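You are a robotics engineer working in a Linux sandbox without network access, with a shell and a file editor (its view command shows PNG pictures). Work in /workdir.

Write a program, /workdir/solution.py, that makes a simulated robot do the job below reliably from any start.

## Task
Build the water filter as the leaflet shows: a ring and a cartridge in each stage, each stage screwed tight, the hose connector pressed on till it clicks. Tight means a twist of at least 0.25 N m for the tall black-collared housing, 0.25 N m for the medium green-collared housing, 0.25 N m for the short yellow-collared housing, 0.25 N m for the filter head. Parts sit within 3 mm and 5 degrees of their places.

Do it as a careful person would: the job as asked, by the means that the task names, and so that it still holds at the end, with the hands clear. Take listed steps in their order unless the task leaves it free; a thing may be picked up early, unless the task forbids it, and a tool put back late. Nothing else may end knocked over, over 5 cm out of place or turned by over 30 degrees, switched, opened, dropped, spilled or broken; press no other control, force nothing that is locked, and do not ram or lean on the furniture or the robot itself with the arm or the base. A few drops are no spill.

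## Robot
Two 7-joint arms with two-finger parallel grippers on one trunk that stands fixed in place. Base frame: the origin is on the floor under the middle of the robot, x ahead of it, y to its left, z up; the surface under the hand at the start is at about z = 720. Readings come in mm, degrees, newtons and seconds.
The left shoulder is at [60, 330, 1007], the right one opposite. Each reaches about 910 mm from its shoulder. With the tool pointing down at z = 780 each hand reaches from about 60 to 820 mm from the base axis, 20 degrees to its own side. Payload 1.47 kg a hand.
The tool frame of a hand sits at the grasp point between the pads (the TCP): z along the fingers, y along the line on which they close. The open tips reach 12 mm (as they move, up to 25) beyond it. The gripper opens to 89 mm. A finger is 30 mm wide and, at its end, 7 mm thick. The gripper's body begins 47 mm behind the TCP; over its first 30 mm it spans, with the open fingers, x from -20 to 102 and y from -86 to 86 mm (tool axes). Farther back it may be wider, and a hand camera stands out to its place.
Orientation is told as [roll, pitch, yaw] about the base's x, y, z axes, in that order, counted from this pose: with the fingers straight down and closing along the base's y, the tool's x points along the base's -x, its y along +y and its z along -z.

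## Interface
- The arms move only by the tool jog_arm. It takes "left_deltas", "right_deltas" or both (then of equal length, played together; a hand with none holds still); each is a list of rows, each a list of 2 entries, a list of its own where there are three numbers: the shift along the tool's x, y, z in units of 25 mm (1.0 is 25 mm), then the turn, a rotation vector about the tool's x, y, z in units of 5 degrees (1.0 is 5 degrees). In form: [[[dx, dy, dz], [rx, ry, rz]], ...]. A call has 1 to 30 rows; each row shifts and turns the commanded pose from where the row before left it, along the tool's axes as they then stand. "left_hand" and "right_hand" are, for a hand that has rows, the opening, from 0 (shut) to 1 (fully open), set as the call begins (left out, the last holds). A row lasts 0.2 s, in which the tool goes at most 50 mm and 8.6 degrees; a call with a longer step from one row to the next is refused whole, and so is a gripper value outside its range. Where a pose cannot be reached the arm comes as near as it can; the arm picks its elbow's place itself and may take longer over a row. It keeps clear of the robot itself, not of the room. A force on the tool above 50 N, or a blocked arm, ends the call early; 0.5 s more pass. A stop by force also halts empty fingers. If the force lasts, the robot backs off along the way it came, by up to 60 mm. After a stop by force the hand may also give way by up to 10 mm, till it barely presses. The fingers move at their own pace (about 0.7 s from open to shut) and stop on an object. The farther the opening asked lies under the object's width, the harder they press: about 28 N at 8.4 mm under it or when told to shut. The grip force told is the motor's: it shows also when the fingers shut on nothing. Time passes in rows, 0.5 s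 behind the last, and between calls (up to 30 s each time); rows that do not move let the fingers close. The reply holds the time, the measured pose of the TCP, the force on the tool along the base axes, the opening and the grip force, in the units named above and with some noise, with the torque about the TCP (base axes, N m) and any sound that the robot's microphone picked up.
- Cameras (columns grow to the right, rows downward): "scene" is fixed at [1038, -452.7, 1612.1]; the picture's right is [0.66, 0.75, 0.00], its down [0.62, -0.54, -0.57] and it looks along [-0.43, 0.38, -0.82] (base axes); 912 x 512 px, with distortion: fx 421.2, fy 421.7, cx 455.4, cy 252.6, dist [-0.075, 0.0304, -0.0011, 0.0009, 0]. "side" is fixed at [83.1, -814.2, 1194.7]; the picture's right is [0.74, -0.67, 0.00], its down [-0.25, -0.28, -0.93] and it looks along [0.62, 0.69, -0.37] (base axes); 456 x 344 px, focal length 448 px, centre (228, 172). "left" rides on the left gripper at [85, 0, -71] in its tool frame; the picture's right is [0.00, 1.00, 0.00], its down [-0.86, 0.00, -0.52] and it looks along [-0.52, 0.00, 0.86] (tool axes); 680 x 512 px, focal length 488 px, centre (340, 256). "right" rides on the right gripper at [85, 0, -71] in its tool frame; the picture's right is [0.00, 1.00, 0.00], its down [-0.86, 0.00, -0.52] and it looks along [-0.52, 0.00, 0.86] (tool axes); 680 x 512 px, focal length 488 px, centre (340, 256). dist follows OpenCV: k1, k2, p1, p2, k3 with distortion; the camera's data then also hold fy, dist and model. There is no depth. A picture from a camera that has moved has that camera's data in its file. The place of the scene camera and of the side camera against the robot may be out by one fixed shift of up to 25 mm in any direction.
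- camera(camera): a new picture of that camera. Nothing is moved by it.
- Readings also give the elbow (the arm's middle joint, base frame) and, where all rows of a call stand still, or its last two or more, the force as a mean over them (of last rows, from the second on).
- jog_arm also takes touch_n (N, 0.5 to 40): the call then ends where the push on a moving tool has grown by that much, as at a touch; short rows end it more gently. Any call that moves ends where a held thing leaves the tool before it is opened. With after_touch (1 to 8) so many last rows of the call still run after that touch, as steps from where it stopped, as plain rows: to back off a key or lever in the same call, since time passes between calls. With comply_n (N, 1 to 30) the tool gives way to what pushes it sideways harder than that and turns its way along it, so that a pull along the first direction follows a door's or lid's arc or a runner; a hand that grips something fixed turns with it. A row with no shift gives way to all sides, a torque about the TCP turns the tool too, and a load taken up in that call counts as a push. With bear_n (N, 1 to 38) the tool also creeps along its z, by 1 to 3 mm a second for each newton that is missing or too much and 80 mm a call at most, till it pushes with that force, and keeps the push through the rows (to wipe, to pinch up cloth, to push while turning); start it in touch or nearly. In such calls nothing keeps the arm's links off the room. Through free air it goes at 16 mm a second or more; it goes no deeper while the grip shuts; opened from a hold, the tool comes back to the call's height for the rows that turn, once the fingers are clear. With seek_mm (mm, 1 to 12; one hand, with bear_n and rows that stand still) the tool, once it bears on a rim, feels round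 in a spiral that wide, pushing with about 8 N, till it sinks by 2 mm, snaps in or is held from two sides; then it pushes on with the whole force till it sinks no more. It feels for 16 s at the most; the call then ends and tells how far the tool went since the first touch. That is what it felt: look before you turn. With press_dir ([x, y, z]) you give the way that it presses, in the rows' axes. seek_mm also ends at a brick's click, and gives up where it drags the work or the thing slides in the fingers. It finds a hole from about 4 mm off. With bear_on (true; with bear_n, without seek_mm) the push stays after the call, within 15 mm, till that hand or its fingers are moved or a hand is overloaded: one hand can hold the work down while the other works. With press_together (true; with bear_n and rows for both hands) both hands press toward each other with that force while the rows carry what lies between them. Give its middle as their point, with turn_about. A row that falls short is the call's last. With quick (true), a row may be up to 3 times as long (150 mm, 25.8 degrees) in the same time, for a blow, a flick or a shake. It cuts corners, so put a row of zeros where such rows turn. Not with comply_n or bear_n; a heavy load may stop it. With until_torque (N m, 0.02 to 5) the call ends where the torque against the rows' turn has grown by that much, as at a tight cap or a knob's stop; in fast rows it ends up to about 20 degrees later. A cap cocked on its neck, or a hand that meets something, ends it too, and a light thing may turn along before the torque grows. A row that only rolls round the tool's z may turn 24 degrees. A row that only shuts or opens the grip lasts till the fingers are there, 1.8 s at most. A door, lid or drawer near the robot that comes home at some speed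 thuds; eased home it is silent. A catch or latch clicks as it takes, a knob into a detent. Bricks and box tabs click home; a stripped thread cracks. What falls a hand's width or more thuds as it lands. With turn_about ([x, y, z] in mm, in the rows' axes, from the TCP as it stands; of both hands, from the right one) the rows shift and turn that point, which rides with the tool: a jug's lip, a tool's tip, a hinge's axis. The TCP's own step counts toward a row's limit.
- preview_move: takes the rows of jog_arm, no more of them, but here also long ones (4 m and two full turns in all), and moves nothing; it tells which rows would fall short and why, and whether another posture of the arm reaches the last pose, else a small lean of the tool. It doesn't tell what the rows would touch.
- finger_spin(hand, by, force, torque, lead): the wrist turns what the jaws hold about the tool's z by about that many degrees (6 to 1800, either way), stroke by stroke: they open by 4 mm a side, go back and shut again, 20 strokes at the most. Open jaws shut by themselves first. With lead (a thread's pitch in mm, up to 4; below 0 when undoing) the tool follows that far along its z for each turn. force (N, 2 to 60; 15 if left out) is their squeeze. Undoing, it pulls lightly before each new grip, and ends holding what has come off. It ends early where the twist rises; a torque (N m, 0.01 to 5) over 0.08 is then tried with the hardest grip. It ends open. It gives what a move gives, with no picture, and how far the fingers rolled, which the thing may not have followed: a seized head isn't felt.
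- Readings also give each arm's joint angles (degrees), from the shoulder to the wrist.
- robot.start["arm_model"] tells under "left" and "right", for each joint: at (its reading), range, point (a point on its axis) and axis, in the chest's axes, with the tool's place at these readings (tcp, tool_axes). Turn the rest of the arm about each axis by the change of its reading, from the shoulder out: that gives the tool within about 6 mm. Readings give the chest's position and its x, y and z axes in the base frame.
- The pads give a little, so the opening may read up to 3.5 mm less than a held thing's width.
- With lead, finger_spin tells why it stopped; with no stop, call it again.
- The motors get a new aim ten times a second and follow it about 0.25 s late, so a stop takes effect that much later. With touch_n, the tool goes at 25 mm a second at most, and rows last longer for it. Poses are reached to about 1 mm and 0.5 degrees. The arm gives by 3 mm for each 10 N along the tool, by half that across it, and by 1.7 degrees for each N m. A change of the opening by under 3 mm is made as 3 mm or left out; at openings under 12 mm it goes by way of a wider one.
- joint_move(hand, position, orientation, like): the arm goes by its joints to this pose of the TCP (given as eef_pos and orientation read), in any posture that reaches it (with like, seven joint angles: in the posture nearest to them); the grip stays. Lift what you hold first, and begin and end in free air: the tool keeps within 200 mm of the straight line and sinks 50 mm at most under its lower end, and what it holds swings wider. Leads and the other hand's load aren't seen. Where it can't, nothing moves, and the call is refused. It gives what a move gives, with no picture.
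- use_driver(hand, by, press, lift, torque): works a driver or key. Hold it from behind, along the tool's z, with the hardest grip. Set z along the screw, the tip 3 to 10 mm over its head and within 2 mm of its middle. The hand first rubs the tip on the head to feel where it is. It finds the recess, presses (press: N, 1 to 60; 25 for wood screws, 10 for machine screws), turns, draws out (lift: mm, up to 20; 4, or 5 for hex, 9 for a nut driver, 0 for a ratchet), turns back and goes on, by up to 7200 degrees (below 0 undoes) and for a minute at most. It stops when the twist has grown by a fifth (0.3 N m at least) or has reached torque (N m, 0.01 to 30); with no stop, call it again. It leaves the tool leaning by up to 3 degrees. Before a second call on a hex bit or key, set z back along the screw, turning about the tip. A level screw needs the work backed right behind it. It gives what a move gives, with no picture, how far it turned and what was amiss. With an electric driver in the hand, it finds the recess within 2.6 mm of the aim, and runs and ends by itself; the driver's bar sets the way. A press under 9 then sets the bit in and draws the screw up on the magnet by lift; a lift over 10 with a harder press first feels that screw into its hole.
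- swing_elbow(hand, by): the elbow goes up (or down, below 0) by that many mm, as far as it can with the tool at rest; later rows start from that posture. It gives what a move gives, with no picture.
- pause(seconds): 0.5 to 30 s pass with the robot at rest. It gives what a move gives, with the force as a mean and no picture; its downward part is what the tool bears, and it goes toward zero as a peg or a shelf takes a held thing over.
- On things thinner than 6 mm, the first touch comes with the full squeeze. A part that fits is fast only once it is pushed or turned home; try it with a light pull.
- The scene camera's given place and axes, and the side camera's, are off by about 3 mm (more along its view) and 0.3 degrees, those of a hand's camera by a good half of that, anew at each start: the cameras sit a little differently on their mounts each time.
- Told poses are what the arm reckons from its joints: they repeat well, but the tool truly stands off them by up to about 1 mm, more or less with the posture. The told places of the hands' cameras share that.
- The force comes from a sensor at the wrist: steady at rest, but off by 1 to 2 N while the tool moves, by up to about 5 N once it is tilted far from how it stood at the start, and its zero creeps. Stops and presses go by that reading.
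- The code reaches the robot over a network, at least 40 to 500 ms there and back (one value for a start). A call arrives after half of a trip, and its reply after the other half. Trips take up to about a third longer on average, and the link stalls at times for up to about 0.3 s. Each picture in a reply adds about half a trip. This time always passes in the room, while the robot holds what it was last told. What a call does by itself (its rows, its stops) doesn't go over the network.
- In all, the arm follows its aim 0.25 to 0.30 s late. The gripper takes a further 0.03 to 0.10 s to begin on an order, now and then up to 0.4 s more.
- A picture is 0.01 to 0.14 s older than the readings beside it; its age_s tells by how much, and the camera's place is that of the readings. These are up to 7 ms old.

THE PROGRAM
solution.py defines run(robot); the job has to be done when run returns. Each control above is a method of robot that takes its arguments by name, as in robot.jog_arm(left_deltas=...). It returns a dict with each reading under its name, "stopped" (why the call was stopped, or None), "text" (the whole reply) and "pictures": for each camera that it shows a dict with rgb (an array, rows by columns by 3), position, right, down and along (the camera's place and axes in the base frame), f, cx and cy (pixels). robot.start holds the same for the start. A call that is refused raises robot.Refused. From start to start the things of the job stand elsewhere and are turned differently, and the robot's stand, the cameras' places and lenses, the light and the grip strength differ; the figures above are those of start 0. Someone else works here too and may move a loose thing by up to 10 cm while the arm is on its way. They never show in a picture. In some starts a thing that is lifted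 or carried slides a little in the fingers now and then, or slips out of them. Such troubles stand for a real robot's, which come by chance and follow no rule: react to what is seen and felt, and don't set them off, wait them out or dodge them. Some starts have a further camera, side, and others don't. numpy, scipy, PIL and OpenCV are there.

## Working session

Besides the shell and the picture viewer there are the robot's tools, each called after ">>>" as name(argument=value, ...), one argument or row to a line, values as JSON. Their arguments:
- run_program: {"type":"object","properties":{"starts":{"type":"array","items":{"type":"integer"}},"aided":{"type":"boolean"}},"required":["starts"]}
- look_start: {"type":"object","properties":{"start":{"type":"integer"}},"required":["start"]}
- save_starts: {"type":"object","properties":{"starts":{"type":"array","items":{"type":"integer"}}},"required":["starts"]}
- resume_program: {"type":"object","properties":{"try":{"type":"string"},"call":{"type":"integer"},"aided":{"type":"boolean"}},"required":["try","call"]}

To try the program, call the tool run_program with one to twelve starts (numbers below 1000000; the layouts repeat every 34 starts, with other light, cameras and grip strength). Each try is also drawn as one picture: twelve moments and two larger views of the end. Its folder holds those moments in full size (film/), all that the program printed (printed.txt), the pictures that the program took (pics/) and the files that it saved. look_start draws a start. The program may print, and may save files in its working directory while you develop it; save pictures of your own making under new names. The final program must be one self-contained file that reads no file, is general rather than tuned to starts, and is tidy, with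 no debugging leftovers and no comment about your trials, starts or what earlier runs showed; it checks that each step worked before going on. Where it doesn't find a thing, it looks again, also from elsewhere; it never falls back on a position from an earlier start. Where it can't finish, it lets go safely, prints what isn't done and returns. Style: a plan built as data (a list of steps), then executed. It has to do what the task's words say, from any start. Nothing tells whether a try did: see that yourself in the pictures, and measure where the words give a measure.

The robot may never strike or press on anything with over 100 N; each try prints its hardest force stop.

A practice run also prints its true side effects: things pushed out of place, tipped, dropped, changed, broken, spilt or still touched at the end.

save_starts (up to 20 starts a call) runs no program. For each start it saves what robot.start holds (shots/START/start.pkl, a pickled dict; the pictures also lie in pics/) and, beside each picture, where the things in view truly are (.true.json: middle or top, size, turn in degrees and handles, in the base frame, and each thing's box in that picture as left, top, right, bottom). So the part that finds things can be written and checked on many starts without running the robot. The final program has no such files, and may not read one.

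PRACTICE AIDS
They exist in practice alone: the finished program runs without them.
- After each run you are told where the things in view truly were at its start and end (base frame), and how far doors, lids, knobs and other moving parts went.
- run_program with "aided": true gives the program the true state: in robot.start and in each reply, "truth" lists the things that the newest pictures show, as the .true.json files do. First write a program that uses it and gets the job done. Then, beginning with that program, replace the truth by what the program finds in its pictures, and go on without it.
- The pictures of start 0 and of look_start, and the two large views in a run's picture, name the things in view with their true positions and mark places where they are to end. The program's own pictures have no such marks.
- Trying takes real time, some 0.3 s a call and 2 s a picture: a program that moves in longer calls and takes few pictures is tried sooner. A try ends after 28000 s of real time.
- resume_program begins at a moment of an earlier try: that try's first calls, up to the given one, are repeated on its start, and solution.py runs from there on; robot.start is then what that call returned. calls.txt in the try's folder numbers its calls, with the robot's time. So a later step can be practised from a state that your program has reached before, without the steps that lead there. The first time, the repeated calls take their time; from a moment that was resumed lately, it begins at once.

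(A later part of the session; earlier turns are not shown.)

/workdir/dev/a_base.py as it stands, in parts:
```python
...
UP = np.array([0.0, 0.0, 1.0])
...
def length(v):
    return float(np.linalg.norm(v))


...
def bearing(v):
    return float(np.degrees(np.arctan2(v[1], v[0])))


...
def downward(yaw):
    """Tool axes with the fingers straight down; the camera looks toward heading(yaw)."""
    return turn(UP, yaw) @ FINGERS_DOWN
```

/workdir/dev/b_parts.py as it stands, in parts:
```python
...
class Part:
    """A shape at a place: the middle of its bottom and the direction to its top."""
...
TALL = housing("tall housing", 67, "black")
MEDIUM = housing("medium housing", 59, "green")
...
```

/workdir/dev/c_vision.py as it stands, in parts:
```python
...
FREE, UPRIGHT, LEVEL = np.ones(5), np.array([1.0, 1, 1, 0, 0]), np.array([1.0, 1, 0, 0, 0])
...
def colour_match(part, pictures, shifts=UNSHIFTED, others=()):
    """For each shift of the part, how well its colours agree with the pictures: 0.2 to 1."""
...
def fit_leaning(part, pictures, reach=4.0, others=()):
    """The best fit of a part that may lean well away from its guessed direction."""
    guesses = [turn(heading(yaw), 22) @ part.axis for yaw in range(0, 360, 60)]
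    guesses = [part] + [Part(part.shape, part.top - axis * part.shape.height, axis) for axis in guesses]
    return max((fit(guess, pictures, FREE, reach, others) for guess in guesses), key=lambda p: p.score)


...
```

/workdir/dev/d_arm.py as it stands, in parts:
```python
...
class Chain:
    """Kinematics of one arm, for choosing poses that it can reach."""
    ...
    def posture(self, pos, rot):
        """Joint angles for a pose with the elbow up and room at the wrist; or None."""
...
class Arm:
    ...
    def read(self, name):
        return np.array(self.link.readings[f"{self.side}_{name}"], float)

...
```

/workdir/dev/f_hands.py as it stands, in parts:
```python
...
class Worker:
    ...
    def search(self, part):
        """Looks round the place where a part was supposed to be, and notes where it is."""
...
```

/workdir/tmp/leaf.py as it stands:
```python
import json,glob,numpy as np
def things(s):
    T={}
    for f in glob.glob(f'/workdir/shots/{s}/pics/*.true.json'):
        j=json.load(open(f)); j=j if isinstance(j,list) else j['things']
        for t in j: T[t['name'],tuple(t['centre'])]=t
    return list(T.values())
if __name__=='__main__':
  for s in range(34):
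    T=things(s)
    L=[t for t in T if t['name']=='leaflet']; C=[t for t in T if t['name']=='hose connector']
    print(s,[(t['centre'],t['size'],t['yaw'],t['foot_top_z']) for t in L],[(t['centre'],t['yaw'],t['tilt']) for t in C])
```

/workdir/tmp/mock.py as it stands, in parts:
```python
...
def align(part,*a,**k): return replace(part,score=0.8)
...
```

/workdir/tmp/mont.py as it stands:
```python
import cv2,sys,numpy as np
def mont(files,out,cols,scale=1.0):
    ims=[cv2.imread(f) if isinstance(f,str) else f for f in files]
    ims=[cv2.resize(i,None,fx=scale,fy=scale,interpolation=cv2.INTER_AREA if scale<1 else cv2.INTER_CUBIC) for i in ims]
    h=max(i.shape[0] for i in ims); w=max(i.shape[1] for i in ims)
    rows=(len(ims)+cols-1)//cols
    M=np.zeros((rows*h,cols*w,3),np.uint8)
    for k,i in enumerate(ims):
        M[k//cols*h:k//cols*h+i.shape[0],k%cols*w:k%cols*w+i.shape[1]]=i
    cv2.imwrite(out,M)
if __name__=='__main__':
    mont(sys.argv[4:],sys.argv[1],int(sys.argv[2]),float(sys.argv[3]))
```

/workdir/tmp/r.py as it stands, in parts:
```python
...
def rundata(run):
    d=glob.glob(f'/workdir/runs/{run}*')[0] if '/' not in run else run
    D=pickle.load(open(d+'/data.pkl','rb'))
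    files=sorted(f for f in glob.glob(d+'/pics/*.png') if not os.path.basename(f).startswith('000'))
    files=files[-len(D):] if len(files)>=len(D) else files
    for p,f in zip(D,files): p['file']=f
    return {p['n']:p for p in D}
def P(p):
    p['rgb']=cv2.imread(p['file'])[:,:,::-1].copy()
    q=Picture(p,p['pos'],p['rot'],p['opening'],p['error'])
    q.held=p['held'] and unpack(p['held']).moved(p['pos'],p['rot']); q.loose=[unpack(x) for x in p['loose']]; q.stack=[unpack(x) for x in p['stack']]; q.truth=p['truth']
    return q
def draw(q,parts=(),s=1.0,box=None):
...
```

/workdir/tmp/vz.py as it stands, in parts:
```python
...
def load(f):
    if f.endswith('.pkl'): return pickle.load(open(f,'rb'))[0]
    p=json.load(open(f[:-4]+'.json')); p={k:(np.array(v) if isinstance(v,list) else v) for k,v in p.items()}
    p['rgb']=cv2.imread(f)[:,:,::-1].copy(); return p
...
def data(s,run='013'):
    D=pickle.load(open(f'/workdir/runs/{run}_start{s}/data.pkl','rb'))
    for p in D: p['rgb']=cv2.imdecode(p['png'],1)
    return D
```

```bash
cd /workdir; ls runs/017_start20/ runs/017_start20/film | head -40; cat > tmp/v2.py <<'E'
exec(open('tmp/r.py').read())
for r in sorted(glob.glob('runs/*_start*')):
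    if not os.path.exists(r+'/data.pkl'): continue
    try: D=pickle.load(open(r+'/data.pkl','rb'))
    except Exception as e: continue
    out={}
    for p in D if isinstance(D,list) else []:
        for t in (p.get('truth') or []) if isinstance(p,dict) else []:
            if t['name']=='leaflet': out.setdefault('leaf',(t['centre'],t['size'],t['yaw'],t['foot_top_z']))
            if t['name'] in('cartridge board','hose connector'): out.setdefault(t['name'][:5],(t['centre'],t['yaw']))
    print(r,out)
E
python3 tmp/v2.py | sed 's/\.0//g' | tail -16
```

```text
runs/017_start20/:
calls.txt
data.pkl
film
film.png
pics
printed.txt
solution.py

runs/017_start20/film:
00_0s.png
01_49s.png
02_113s.png
03_170s.png
04_273s.png
05_375s.png
06_579s.png
07_795s.png
08_983s.png
09_1151s.png
10_1421s.png
11_1654s.png
runs/013_start4 {'hose ': ([779, -359, 734], 103), 'cartr': ([680, -155, 728], -90), 'leaf': ([918, -299, 853], [420, 193, 265], -88, [720, 985])}
runs/013_start8 {'hose ': ([797, -109, 739], -49), 'cartr': ([680, -55, 728], -90), 'leaf': ([954, -212, 853], [420, 193, 265], -94, [720, 985])}
runs/014_start16 {'hose ': ([711, -290, 752], -91), 'cartr': ([634, -215, 728], -91), 'leaf': ([909, -346, 853], [420, 193, 265], -92, [720, 985])}
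runs/014_start20 {'hose ': ([797, -245, 733], -165), 'cartr': ([624, -209, 728], -92), 'leaf': ([908, -336, 853], [420, 193, 265], -91, [720, 985])}
runs/014_start5 {'hose ': ([732, -122, 743], 116), 'cartr': ([630, -55, 728], -90), 'leaf': ([892, -188, 853], [420, 193, 265], -86, [720, 985])}
runs/014_start6 {'hose ': ([708, -328, 752], -90), 'cartr': ([630, -255, 728], -90), 'leaf': ([898, -404, 853], [420, 193, 265], -93, [720, 985])}
runs/015_start0 {'hose ': ([794, -342, 734], 138), 'cartr': ([627, -203, 728], -91), 'leaf': ([914, -335, 853], [420, 193, 265], -89, [720, 985])}
runs/015_start32 {'hose ': ([701, -243, 752], -90), 'cartr': ([624, -169, 728], -90), 'leaf': ([892, -284, 853], [420, 193, 265], -93, [720, 985])}
runs/017_start0 {'hose ': ([794, -342, 734], 138), 'cartr': ([627, -203, 728], -91), 'leaf': ([914, -335, 853], [420, 193, 265], -89, [720, 985])}
runs/017_start13 {'hose ': ([750, -123, 743], -171), 'cartr': ([676, -99, 728], -91), 'leaf': ([942, -240, 853], [420, 193, 265], -92, [720, 985])}
runs/017_start17 {'hose ': ([773, -200, 734], -33), 'cartr': ([630, -105, 728], -90), 'leaf': ([893, -237, 853], [420, 193, 265], -88, [720, 985])}
runs/017_start18 {'hose ': ([871, -225, 734], -29), 'cartr': ([730, -155, 728], -90)}
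runs/017_start2 {'hose ': ([719, -196, 743], 82), 'cartr': ([624, -208, 728], -87), 'leaf': ([886, -343, 853], [420, 193, 265], -87, [720, 985])}
runs/017_start20 {'hose ': ([797, -245, 733], -165), 'cartr': ([624, -209, 728], -92), 'leaf': ([908, -336, 853], [420, 193, 265], -91, [720, 985])}
runs/017_start32 {'hose ': ([701, -243, 752], -90), 'cartr': ([624, -169, 728], -90), 'leaf': ([892, -284, 853], [420, 193, 265], -93, [720, 985])}
runs/017_start8 {'hose ': ([797, -109, 739], -49), 'cartr': ([680, -55, 728], -90), 'leaf': ([954, -212, 853], [420, 193, 265], -94, [720, 985])}
```

```bash
cd /workdir; python3 - <<'E'
import sys; sys.path.insert(0,'tmp')
from leaf import things
for s in (0,2,8,13,17,20,32): print(s,[(t['centre'],t['yaw']) for t in things(s) if t['name']=='filter foot'])
E
for s in 0 2 8 13 17 20 32; do grep -h screwed runs/017_start$s/printed.txt | tail -1 | cut -c1-150; done; grep -h -E "camera|park" runs/017_start{2,13,20}/printed.txt | cut -c1-90 | awk '{printf "%s | ", $0; if (NR%3==0) print ""}'
```

```text
0 [([666.0, 36.0, 752.0], -85.0)]
2 [([657.0, 18.0, 752.0], -96.0)]
8 [([661.0, 179.0, 752.0], 10.0)]
13 [([696.0, 122.0, 752.0], -100.0)]
17 [([652.0, 115.0, 752.0], -92.0)]
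20 [([632.0, 34.0, 752.0], -82.0)]
32 [([634.0, 70.0, 752.0], -95.0)]
 690 1397   screwed twist 0.49 [0.  1.2 2.3] [('filt', -105.0), ('tall', -138.0), ('medi', -157.0), ('shor', -171.0), ('filt', -152.0)]
 671 1180   screwed twist 0.48 [0.2 1.  1.5] [('filt', -118.0), ('tall', -155.0), ('medi', -81.0), ('shor', -160.0), ('filt', 175.0)]
 734 1508   screwed twist 0.44 [-0.1  1.6  2.1] [('filt', -14.0), ('tall', -145.0), ('medi', -108.0), ('shor', 33.0), ('filt', 3.0)]
 760 1341   screwed twist 0.42 [0.2 1.5 1.7] [('filt', -121.0), ('tall', -141.0), ('medi', -51.0), ('shor', -118.0), ('filt', -141.0)]
 763 1341   screwed twist 0.39 [-0.2  1.1  2.3] [('filt', -113.0), ('tall', -67.0), ('medi', -160.0), ('shor', -162.0), ('filt', 171.0)]
 748 1561   screwed twist 0.42 [0.1 1.2 2. ] [('filt', -106.0), ('tall', 57.0), ('medi', -159.0), ('shor', -104.0), ('filt', 58.0)]
 731 1428   screwed twist 0.53 [-0.1  1.9  2.3] [('filt', -116.0), ('tall', -151.0), ('medi', -157.0), ('shor', -161.0), ('filt', 46.0)]
  11   33   park [-7.5 -0.3  6.1  0.4  3.3 -0.2 -3.4] |   18   55   park [-1.4 -0.1  1.2  0.   0.5 -0.  -0.4] |   50  109   camera [ 1.3  0.3 -5.1 -0.1 -0.1 -0. ] | 
  52  120   park [-134.    71.1  145.3   -1.8  -21.7    5.4   21.9] |   63  142   camera [ 0.5  1.3  2.   0.  -0.1 -0. ] |  119  235   park [ 1.  -0.6 -1.   0.5 -0.6 -0.   0.5] | 
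 211  402   park [-16.8  -0.9  13.3  -0.2   7.3   0.8  -7.2] |  266  487   park [-0.4 -0.6 -0.   0.7  0.2 -0.2 -0.4] |  364  662   park [-26.9  -3.6  20.9   0.5  12.5   1.4 -12.1] | 
 421  750   park [-10.7  -0.8   8.    0.4   4.9   0.3  -5.1] |  519  924   park [-0.7 -0.5  0.4  0.4  0.2  0.1  0.1] |  575 1014   park [-6.3  0.3  5.  -0.4  2.7  0.3 -2.7] | 
 672 1184   park [-0.6 -0.1  0.5  0.1  0.2  0.2 -0.3] |  764 1330   park [-104.    92.9  131.5   -4.   -41.1   21.3   43. ] |   11   37   park [-6.2 -0.2  5.   0.5  2.7 -0.4 -2.7] | 
  18   69   park [-1.2  0.   0.9 -0.1  0.4  0.  -0.7] |   51  124   camera [ 0.3  0.6 -1.   0.1 -0.  -0. ] |   53  135   park [-75.6 -29.6  48.5  -3.4  41.5  20.3 -42.9] | 
  64  156   camera [ 1.6  0.7  2.1  0.1 -0.2 -0. ] |  143  284   park [-5.2  0.5  4.1 -0.7  2.4  0.5 -2.4] |  286  536   park [ 5.4 -0.3 -4.1  0.2 -2.4  0.2  2.6] | 
 341  623   park [-7.8 -0.2  6.1 -0.2  3.6  0.5 -3.4] |  438  798   park [-0.5 -0.   0.4  0.1  0.2  0.   0.1] |  492  883   park [-8.4 -0.1  6.9 -0.2  3.5  0.  -3.9] | 
 585 1049   park [ 2.   0.1 -1.7 -0.  -0.7  0.1  0.9] |  663 1172   park [-6.3 -0.7  4.9  0.6  3.  -0.3 -3.1] |  761 1346   park [ 2.  -0.2 -1.7  0.1 -0.8  0.   0.9] | 
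 879 1539   park [-15.7  -1.3  12.5   0.4   7.1   0.   -6.9] |   11   37   park [-6.3 -0.   4.9  0.2  2.9 -0.  -2.9] |   18   74   park [-1.  -0.1  0.8 -0.   0.5 -0.  -0.5] | 
  52  142   camera [ 1.4 -1.3 -2.8  0.  -0.2  0.1] |   54  154   park [-68.2 -22.1  46.6  -2.7  36.1  14.7 -36.9] |   65  178   camera [-0.7  1.5  3.7 -0.  -0.  -0.1] | 
 122  293   park [ 5.8  0.4 -4.8 -0.4 -2.4  0.2  2.1] |  253  562   park [-123.5   77.3  138.8   -1.9  -28.4    9.    28.9] |  310  672   park [ 5.6  0.6 -4.4 -0.6 -2.4  0.2  2.1] | 
 431  922   park [-1.7 -0.1  1.1  0.3  0.7 -0.2 -1.1] |  486 1027   park [-0.1  0.2  0.  -0.3  0.   0.1 -0.2] |  580 1224   park [-2.2 -0.1  1.8  0.1  0.9  0.1 -1.1] | 
 636 1333   park [ 0.   0.2 -0.1 -0.1  0.  -0.2 -0.3] |  749 1568   park [-3.2 -0.3  2.6  0.2  1.2  0.3 -1.1] |  792 1654   park [-2.4 -0.1  2.   0.2  0.9 -0.  -1. ] | 
```

```bash
cd /workdir; grep -h -B7 -A12 -E "slipped|not to be seen" runs/017_start13/printed.txt | cut -c1-190; cat runs/017_start18/printed.txt | tail -22 | cut -c1-200
```

```text
  92  186   track 0.88 [-0.   0.2] foot [470  70 752] t0 s0.00 err[-0.2  0.5  0.5] T0
  92  186 STEP put carbon cartridge
  96  193   seen carb [801 -75 752] t2 s0.39 err[28.7 -9.7 -1.1] T0 [0.9 0.1] moved 2.8
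  97  195    ! jog_arm {'right hand out of reach, approached as far as the arm can': 'row 4 (row 4: the arm is stretched; short by 26.0 mm and 4.0 degrees)'}
  98  196    ! jog_arm {'right hand out of reach, approached as far as the arm can': 'row 1 (row 1: the arm is stretched; short by 26.0 mm and 4.0 degrees)'}
  99  197    ! jog_arm {'right hand out of reach, approached as far as the arm can': 'row 1 (row 1: the arm is stretched; short by 26.0 mm and 4.0 degrees)'}
put carbon cartridge: the right arm fell short of [ 789. -132.  960.]
 101  200 STEP put carbon cartridge
 105  205   seen carb [787 -66 777] t30 s0.09 err[14.6 -1.  24.4] T0 [0.2 0.3] moved 28.5
 106  207    ! jog_arm {'right hand out of reach, approached as far as the arm can': 'row 4 (row 4: the arm is stretched; short by 27.0 mm and 4.0 degrees)'}
 107  208    ! jog_arm {'right hand out of reach, approached as far as the arm can': 'row 1 (row 1: the arm is stretched; short by 27.0 mm and 4.0 degrees)'}
 108  209    ! jog_arm {'right hand out of reach, approached as far as the arm can': 'row 1 (row 1: the arm is stretched; short by 26.0 mm and 4.0 degrees)'}
put carbon cartridge: the right arm fell short of [ 789. -132.  960.]
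 110  212 STEP put carbon cartridge
 114  217   seen carb [788 -67 776] t30 s0.08 err[15.7 -1.7 22.8] T0 [0.2 0.3] moved 26.4
 115  219    ! jog_arm {'right hand out of reach, approached as far as the arm can': 'row 4 (row 4: the arm is stretched; short by 27.0 mm and 4.0 degrees)'}
 116  220    ! jog_arm {'right hand out of reach, approached as far as the arm can': 'row 1 (row 1: the arm is stretched; short by 26.0 mm and 4.0 degrees)'}
 117  221    ! jog_arm {'right hand out of reach, approached as far as the arm can': 'row 1 (row 1: the arm is stretched; short by 26.0 mm and 4.0 degrees)'}
put carbon cartridge: the right arm fell short of [ 789. -132.  960.]
 120  229   park [-2.9  0.3  2.  -0.3  1.4  0.1 -1.8]
Not done: put carbon cartridge, put tall housing, screw tall housing, lay ring, put zeolite cartridge, put medium housing, screw medium housing, lay ring, put felt cartridge, put short housing, screw 
                                                                                                                                                                                                        
```

```bash
cd /workdir; grep -h -B5 -A9 -E "^[a-z]" runs/017_start13/printed.txt | cut -c1-190
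```

```text
 589 1055   grasp right top cost 0.2 lean 0 w 11 [0. 0. 1.]
 594 1061   last ring [ 687 -171  738] t1 s0.75 err[-0.1  0.9 -0.7] T0 moved 0.2
 597 1068   grip w 9.9 of 10.8 short 0.8 touched 0 [0.8 0.6 2.4]
 599 1070   hold ring [ 686 -171  766] t2 s0.73 err[-1.   0.5 -0.2] T1 exp ring [ 687 -171  765] t1 s0.90 err[-0.3 -0.3 -0.8] T1 d [ 1.  -0.3 -0.7] ang 2.5
 600 1072    ! jog_arm {'stopped': 'stopped in row 7 (right hand): the held thing left the tool; the commanded pose is now the measured one'}
lay ring: the right arm was stopped: stopped in row 7 (right hand): the held thing left the tool; the commanded pose is now the measured one
 606 1080   search ring [ 651 -127  736] t9 s0.89 err[-1.4  1.2  1.4] T9
 606 1080 STEP lay ring
 610 1086   seen ring [ 651 -127  736] t9 s0.87 err[-1.3  1.   0.6] T9 [0.8 0.8] moved 0.9
 610 1086   grasp right top cost 0.5 lean 9 w 11 [0. 0. 1.]
 614 1091   last ring [ 651 -127  736] t9 s0.68 err[-1.3  1.1  0.6] T9 moved 0.2
 617 1097   grip w 9.9 of 10.8 short -0.4 touched 0 [-0.5  0.1  0.1]
 619 1099   hold ring [ 650 -126  763] t9 s0.64 err[-1.6  1.1 -0.3] T9 exp ring [ 651 -127  763] t9 s0.87 err[-1.4 -0.1  0.3] T9 d [0.9 0.9 0.6] ang 0.6
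 621 1104   hold ring [494  61 949] t2 s0.66 err[-0.5 -0.2  0.1] T1 exp ring [494  61 949] t1 s0.64 err[-0.8 -0.  -0.3] T1 d [-0.3 -0.1 -0.3] ang 1.1
 621 1104   track 0.59 [-0.6  0.7] shor [456  71 906] t0 s0.00 err[-0.3  0.5 -1.5] T0
--
 789 1396   seen conn [ 507 -165  734] t89 s0.83 err[-0.8  0.6 -0.3] T90 [0.8 0.8] moved 2.7
 789 1396   grasp right side cost 3.3 lean 34 w 25 [0. 0. 1.]
 794 1402   last conn [ 507 -165  734] t89 s0.74 err[-1.1  0.9 -0.3] T90 moved 0.5
 797 1409   grip w 25.6 of 25.0 short 0.6 touched 0 [-0.6  0.8  2.1]
 798 1410    ! jog_arm {'stopped': 'stopped in row 5 (right hand): the held thing left the tool; the commanded pose is now the measured one'}
press connector: the right arm was stopped: stopped in row 5 (right hand): the held thing left the tool; the commanded pose is now the measured one
 804 1419   search conn [ 508 -167  734] t90 s0.61 err[-1.4  0.2 -0.3] T90
 804 1419 STEP press connector
 808 1428   seen conn [ 508 -167  734] t90 s0.86 err[-1.2  0.1 -0.4] T90 [0.8 0.8] moved 0.3
 808 1428   grasp right side cost 3.5 lean 35 w 25 [0. 0. 1.]
 813 1434   last conn [ 508 -166  734] t90 s0.76 err[-1.3  0.6 -0.4] T90 moved 0.5
 816 1441   grip w 27.2 of 25.0 short -0.5 touched 0 [-0.1  0.7  0.6]
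 818 1443   hold conn [ 508 -167  762] t90 s0.74 err[-1.2  0.5  0.5] T90 exp conn [ 508 -168  762] t90 s0.86 err[-1.2  0.3  0.2] T90 d [ 0.   0.1 -0.3] ang 0.7
 818 1443   set down at [ 471.5 -164.3  743. ] [0. 0. 1.] lean 56
 820 1448   hold conn [ 472 -165  768] t0 s0.82 err[0.3 0.1 1.3] T0 exp conn [ 472 -165  768] t0 s0.74 err[0.1 0.  1.3] T0 d [ 0.   0.2 -0. ] ang 0.1
```

```bash
cd /workdir; python3 - <<'E'
import re,glob,collections,numpy as np
S=collections.defaultdict(list)
for f in glob.glob('runs/017_start*/printed.txt'):
    L=open(f).read().splitlines()
    for i,l in enumerate(L):
        m=re.match(r'\s*\d+\s+\d+\s+(seen|last|hold) (\w+) \[\s*(\S+)\s+(\S+)\s+(\S+)\] t(\d+) s(\S+)',l)
        if m:
            k=m[1]+('_seat' if m[1]=='seen' and any('seat off' in x for x in L[i:i+3]) else '')
            S[k,m[2]].append(float(m[7]))
            if m[1]=='seen':
                e=re.search(r'T\d+ \[(.*?)\]',l); S[k+'_e',m[2]].append(min(map(float,e[1].split())))
        m=re.match(r'\s*\d+\s+\d+\s+track (\S+) \[.*?\] (\w+)',l)
        if m: S['track',m[2]].append(float(m[1]))
for k in sorted({k[0] for k in S}):
    print(k,' '.join('%s %.2f/%.2f/%.2f'%(n,*np.sort(v)[:2][[0,-1]],np.median(v)) for (kk,n),v in sorted(S.items()) if kk==k))
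E
cat > tmp/v3.py <<'E'
exec(open('tmp/r.py').read())
D=rundata('017_start20')
ns=[n for n in D if 333<n<=338]
Q=[P(D[n]) for n in ns]; print(ns)
part=[p for p in Q[0].loose if p.shape is MEDIUM][0]
oth=[p for p in Q[0].stack if length(p.centre-part.centre)<130]
seat=Part(MEDIUM,[p for p in Q[0].stack if p.shape is TALL][0].top-3.5*UP)
for fr in (FREE,UPRIGHT):
    a=align(seat,Q,fr,6.0,oth); print(a.centre,a.tilt,a.score,colour_match(a,Q,others=oth))
b=fit_leaning(seat,Q,10.0,oth); print(b.centre,b.tilt,b.score,colour_match(b,Q,others=oth))
mont([draw(q,[x],2,(x.centre,130)) for x in (a,b) for q in Q],'tmp/o.png',4)
E
python3 tmp/v3.py
```

```text
hold carb 0.78/0.81/0.87 conn 0.51/0.54/0.68 felt 0.74/0.75/0.79 foot 0.77/0.78/0.83 head 0.66/0.70/0.78 medi 0.77/0.78/0.83 mesh 0.60/0.63/0.72 ring 0.64/0.65/0.76 shor 0.80/0.81/0.86 tall 0.56/0.63/0.84 zeol 0.70/0.76/0.80
last carb 0.69/0.81/0.87 conn 0.58/0.59/0.76 felt 0.69/0.72/0.73 foot 0.67/0.80/0.81 head 0.77/0.78/0.83 medi 0.78/0.80/0.86 mesh 0.65/0.73/0.78 ring 0.68/0.71/0.74 shor 0.82/0.86/0.88 tall 0.57/0.71/0.88 zeol 0.73/0.77/0.78
seen carb 0.08/0.09/0.97 conn 0.46/0.47/0.71 felt 0.77/0.78/0.85 foot 0.76/0.79/0.80 head 0.82/0.83/0.89 medi 0.44/0.44/0.56 mesh 0.68/0.73/0.81 ring 0.84/0.86/0.91 shor 0.61/0.65/0.77 tall 0.42/0.46/0.61 zeol 0.85/0.85/0.90
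seen_e carb 0.10/0.20/0.90 conn 0.60/0.70/0.80 felt 0.80/0.80/0.80 foot 0.70/0.70/0.80 head 0.80/0.90/0.90 medi 0.80/0.80/0.90 mesh 0.70/0.70/0.80 ring 0.80/0.80/0.80 shor 0.80/0.80/0.90 tall 0.80/0.80/0.90 zeol 0.80/0.80/0.80
seen_seat carb 0.81/0.82/0.88 conn 0.40/0.51/0.53 felt 0.62/0.65/0.68 head 0.83/0.84/0.90 medi 0.41/0.46/0.48 mesh 0.63/0.71/0.76 ring 0.79/0.79/0.87 shor 0.61/0.64/0.79 tall 0.48/0.49/0.56 zeol 0.74/0.75/0.78
seen_seat_e carb 0.70/0.70/0.80 conn 0.70/0.70/0.80 felt 0.60/0.70/0.70 head 0.90/0.90/0.90 medi 0.70/0.80/0.85 mesh 0.70/0.70/0.70 ring 0.80/0.80/0.80 shor 0.80/0.80/0.90 tall 0.80/0.80/0.90 zeol 0.70/0.70/0.70
track conn 0.71/0.72/0.77 foot 0.42/0.45/0.80 head 0.79/0.79/0.85 medi 0.57/0.59/0.82 shor 0.55/0.55/0.80 tall 0.64/0.66/0.84
[336, 338]
[401.64  36.37 868.97] 0.2033947306336705 0.9251380562782288 [0.49]
[401.67  36.44 868.97] 0.0 0.9217055439949036 [0.49]
[401.71  36.41 869.01] 0.15573850244409967 0.4761047183064854 [0.51]
```

View /workdir/tmp/o.png

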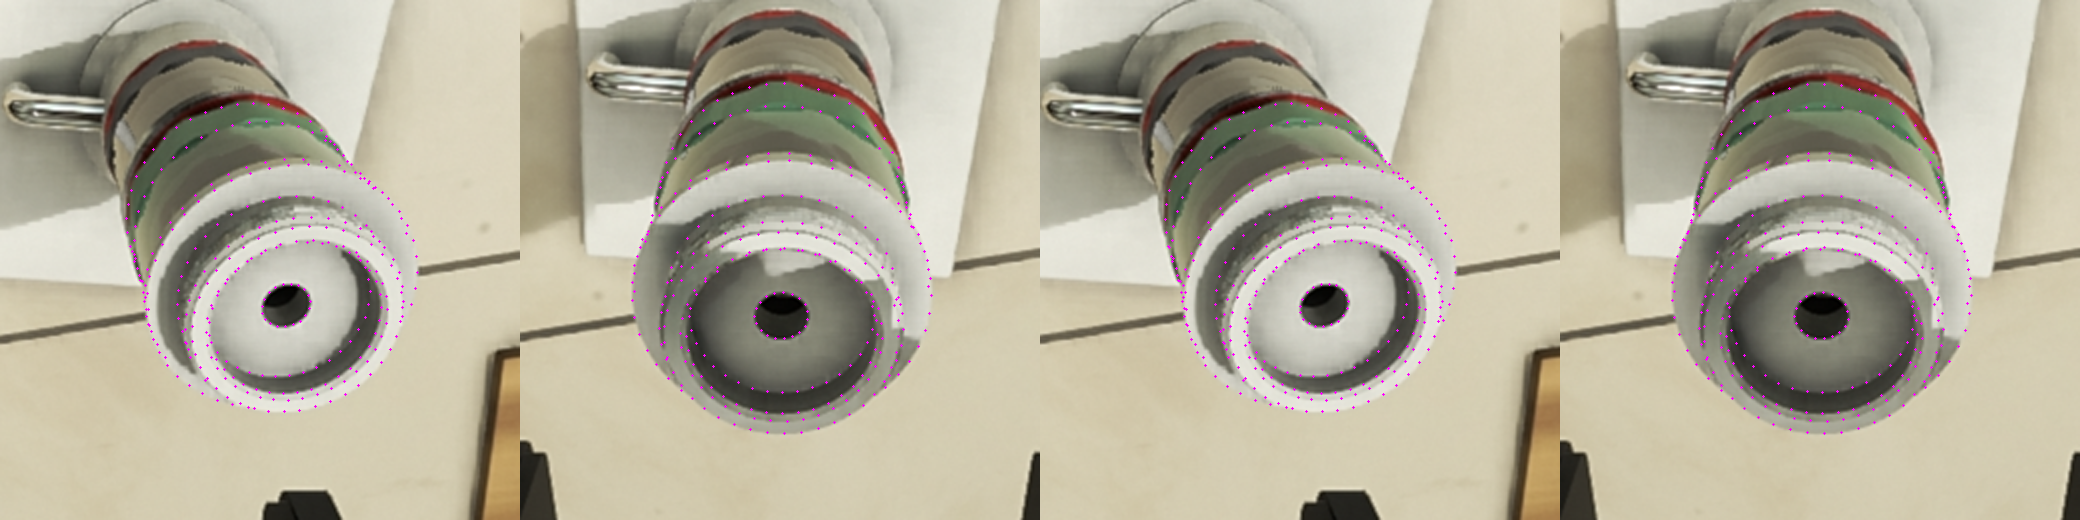

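```bash
cd /workdir; grep -h -B1 -A1 -E "track 0\.[345]" runs/017_start*/printed.txt | cut -c1-120 | grep -v "^--" | paste - - - | cut -c1-260 | head -20; cat > tmp/t1.py <<'E'
exec(open('tmp/r.py').read())
S=pickle.load(open('shots/18/start.pkl','rb')); ch=Chain(S,'right')
for z in (800,900,960,1100):
    for x in range(700,900,4):
        pos=np.array([x,-132.,z]); rot=downward(bearing(pos-ch.shoulder)-35)
        if ch.posture(pos,rot) is None: print(z,x,length(pos+247*UP-ch.shoulder)); break
E
python3 tmp/t1.py
```

```text
  54  150   park [-72.3 -26.2  47.9  -3.   38.8  17.7 -39.7]	  65  173   track 0.48 [0.5 0.4] foot [409  37 752] t0 s0.00 err[0.1 0.1 0.5] T0	  65  173   camera [ 0.9 -0.8 -0.7  0.1 -0.3  0. ]
 557 1136   hold ring [447  26 950] t2 s0.90 err[-0.5  0.4  0. ] T1 exp ring [447  27 950] t1 s0.76 err[-0.5  0.6 -0. ] 	 557 1136   track 0.55 [-0.1  1.4] shor [408  37 906] t0 s0.00 err[ 0.4  0.5 -1.5] T0	 562 1146   lower [0.5 0.3 0. ] F [-0.7  0.1  0. ]
  53  135   park [-75.6 -29.6  48.5  -3.4  41.5  20.3 -42.9]	  64  156   track 0.49 [-1.  -0.9] foot [455  70 752] t0 s0.00 err[-0.6 -0.5  0.5] T0	  64  156   camera [ 1.6  0.7  2.1  0.1 -0.2 -0. ]
 621 1104   hold ring [494  61 949] t2 s0.66 err[-0.5 -0.2  0.1] T1 exp ring [494  61 949] t1 s0.64 err[-0.8 -0.  -0.3] 	 621 1104   track 0.59 [-0.6  0.7] shor [456  71 906] t0 s0.00 err[-0.3  0.5 -1.5] T0	 627 1114   lower [0.1 0.1 0.2] F [-0.2  0.4  1.3]
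  41  109 STEP calibrate foot	  51  124   track 0.58 [ 0.5 -0.9] foot [412  70 752] t0 s0.00 err[ 1.1 -0.4  0.5] T0	  51  124   camera [ 0.4 -0.1 -0.1 -0.2 -0.3  0. ]
  53  135   park [-52.8 -11.9  39.3  -1.7  26.    7.6 -26.3]	  64  155   track 0.48 [-4.  -0.9] foot [408  69 752] t0 s0.00 err[-2.9 -1.4  0.5] T0	  64  155   camera [ 1.6  0.4 -0.  -0.1  0.1 -0. ]
  40   94 STEP calibrate foot	  50  109   track 0.50 [0.1 1.8] foot [401  20 752] t0 s0.00 err[ 0.3 -0.3  0.5] T0	  50  109   camera [ 1.3  0.3 -5.1 -0.1 -0.1 -0. ]
  52  120   park [-134.    71.1  145.3   -1.8  -21.7    5.4   21.9]	  63  142   track 0.51 [ 1.9 -0. ] foot [403  20 752] t0 s0.00 err[ 1.7 -0.2  0.5] T0	  63  142   camera [ 0.5  1.3  2.   0.  -0.1 -0. ]
  42  123 STEP calibrate foot	  52  142   track 0.45 [-2.4  0.6] foot [402  37 752] t0 s0.00 err[-0.3 -0.1  0.5] T0	  52  142   camera [ 1.4 -1.3 -2.8  0.  -0.2  0.1]
  54  154   park [-68.2 -22.1  46.6  -2.7  36.1  14.7 -36.9]	  65  178   track 0.45 [ 0.5 -0.6] foot [403  36 752] t0 s0.00 err[ 1.4 -1.2  0.5] T0	  65  178   camera [-0.7  1.5  3.7 -0.  -0.  -0.1]
 448  953   hold ring [439  27 909] t2 s0.83 err[ 0.2 -0.2 -0.7] T1 exp ring [439  27 909] t2 s0.76 err[ 0.  -0.1 -0.8] 	 448  953   track 0.59 [-0.5  0.5] medi [400  36 862] t0 s0.00 err[ 0.5  0.4 -0.5] T0	 451  960   lower [ 0.1 -0.3 -0.4] F [ 0.  -0.1  0.6]
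 596 1254   hold ring [439  26 950] t2 s0.84 err[0.6 0.4 0.3] T0 exp ring [438  26 950] t2 s0.78 err[0.4 0.3 0.2] T0 d [	 596 1254   track 0.57 [0.  0.5] shor [400  36 906] t0 s0.00 err[ 0.6  0.1 -1.5] T0	 601 1265   lower [-0.1  0.8 -0.1] F [-0.1 -0.4  0.8]
  40  100 STEP calibrate foot	  50  118   track 0.54 [0.2 0. ] foot [403  70 752] t0 s0.00 err[-0.9  1.   0.5] T0	  50  118   camera [ 0.1 -0.2 -0.5 -0.  -0.2 -0. ]
  52  130   park [-50.1 -11.   37.5  -1.   24.8   6.3 -24.9]	  63  152   track 0.50 [-1.1 -0.8] foot [402  69 752] t0 s0.00 err[-1.8 -0.3  0.5] T0	  63  152   camera [ 2.1  1.5 -1.3  0.2 -0.  -0.1]
  42  108 STEP calibrate foot	  52  126   track 0.42 [-0.3  1. ] foot [455  71 752] t0 s0.00 err[-1.8  1.2  0.5] T0	  52  126   camera [-0.1  1.4 -2.8 -0.  -0.1 -0. ]
 403  857   hold ring [496  60 910] t2 s0.79 err[-0.7  0.8  0.7] T2 exp ring [496  60 910] t3 s0.75 err[-0.6  0.7  0.9] 	 403  857   track 0.57 [-0.1  0.3] medi [457  70 862] t0 s0.00 err[ 0.3  0.1 -0.5] T0	 408  867   lower [0.2 0.5 0.4] F [-0.7  0.   0.1]
 558 1167   hold ring [497  60 949] t2 s0.81 err[-0.7  0.8  0.3] T1 exp ring [497  60 949] t2 s0.73 err[-1.   0.8  0.3] 	 558 1167   track 0.55 [0.2 0.6] shor [458  70 906] t0 s0.00 err[ 0.6  0.  -1.5] T0	 564 1179   lower [ 0.1  0.3 -0. ] F [-0.6  0.   0.5]
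800 760 728.725723231999
900 744 725.8731760438596
960 728 725.0203829548519
1100 700 751.4128423842649
```

```bash
cd /workdir; python3 - <<'E'
import re,glob
for f in sorted(glob.glob('runs/017_start*/printed.txt')):
    L=open(f).read().splitlines(); y0=None; out=[]
    for l in L:
        if 'yaws' in l or 'screwed' in l:
            y=[float(x) for x in re.findall(r"', (-?[\d.]+)\)",l)]
            rel=[y[0]]+[b-a for a,b in zip(y,y[1:])]
            if 'yaws' in l: y0=rel
            else: out.append(str([int(-((b-a+180)%360-180)) for a,b in zip(y0,rel)]))
        if 'twists' in l: tw=l.split('twists')[1]
    print(f[9:16],*out,'\n      ',tw)
E
```

```text
start0/ [0, 9] [0, 2, 8] [0, 1, 3, 8] [0, 1, 2, 4, 5] 
        0.00 0.18 0.23 0.30 0.31 0.33 0.36 0.38 0.41 0.49 0.49 [-1.4  0.9 11.4] z 954.8
start13 [0, 10] [0, 2, 10] [0, 1, 1, 8] [0, 1, 3, 4, 5] 
        0.00 0.17 0.26 0.30 0.33 0.32 0.36 0.32 0.31 0.30 0.37 0.40 0.41 0.35 0.37 0.37 0.42 [ 0.5 -1.2  8.6] z 953.6
start17 [0, 10] [1, 1, 8] [0, 0, 3, 7] [0, 1, 3, 4, 5] 
        0.00 0.19 0.25 0.29 0.32 0.36 0.33 0.40 0.35 0.39 0.41 0.35 0.42 0.35 0.38 0.34 0.28 [-1.2  0.7  9.1] z 954.2
start18 
        0.00 0.19 0.25 0.29 0.32 0.36 0.33 0.40 0.35 0.39 0.41 0.35 0.42 0.35 0.38 0.34 0.28 [-1.2  0.7  9.1] z 954.2
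start2/ [0, 9] [1, 2, 7] [0, 1, 3, 7] [0, 0, 2, 4, 6] 
        0.00 0.21 0.26 0.31 0.31 0.35 0.36 0.32 0.42 0.36 0.38 0.49 0.48 [-0.9  0.   8.6] z 954.5
start20 [0, 10] [1, 2, 9] [0, 1, 3, 8] [0, 1, 2, 5, 4] 
        0.00 0.19 0.25 0.26 0.29 0.26 0.29 0.23 0.25 0.26 0.29 0.29 0.38 0.38 0.38 0.45 0.42 [-0.4 -0.3  7.4] z 953.9
start32 [1, 8] [0, 2, 8] [0, 1, 1, 7] [0, 2, 6, 7, 6] 
        0.00 0.47 0.53 [-1.1 -1.9  8.7] z 955.8
start8/ [0, 10] [0, 1, 7] [0, 1, 4, 8] [0, 2, 2, 4, 6] 
        0.00 0.17 0.23 0.30 0.27 0.34 0.36 0.34 0.39 0.35 0.39 0.45 0.41 0.41 0.55 0.44 [ 0.4 -1.3  8.2] z 954.3
```

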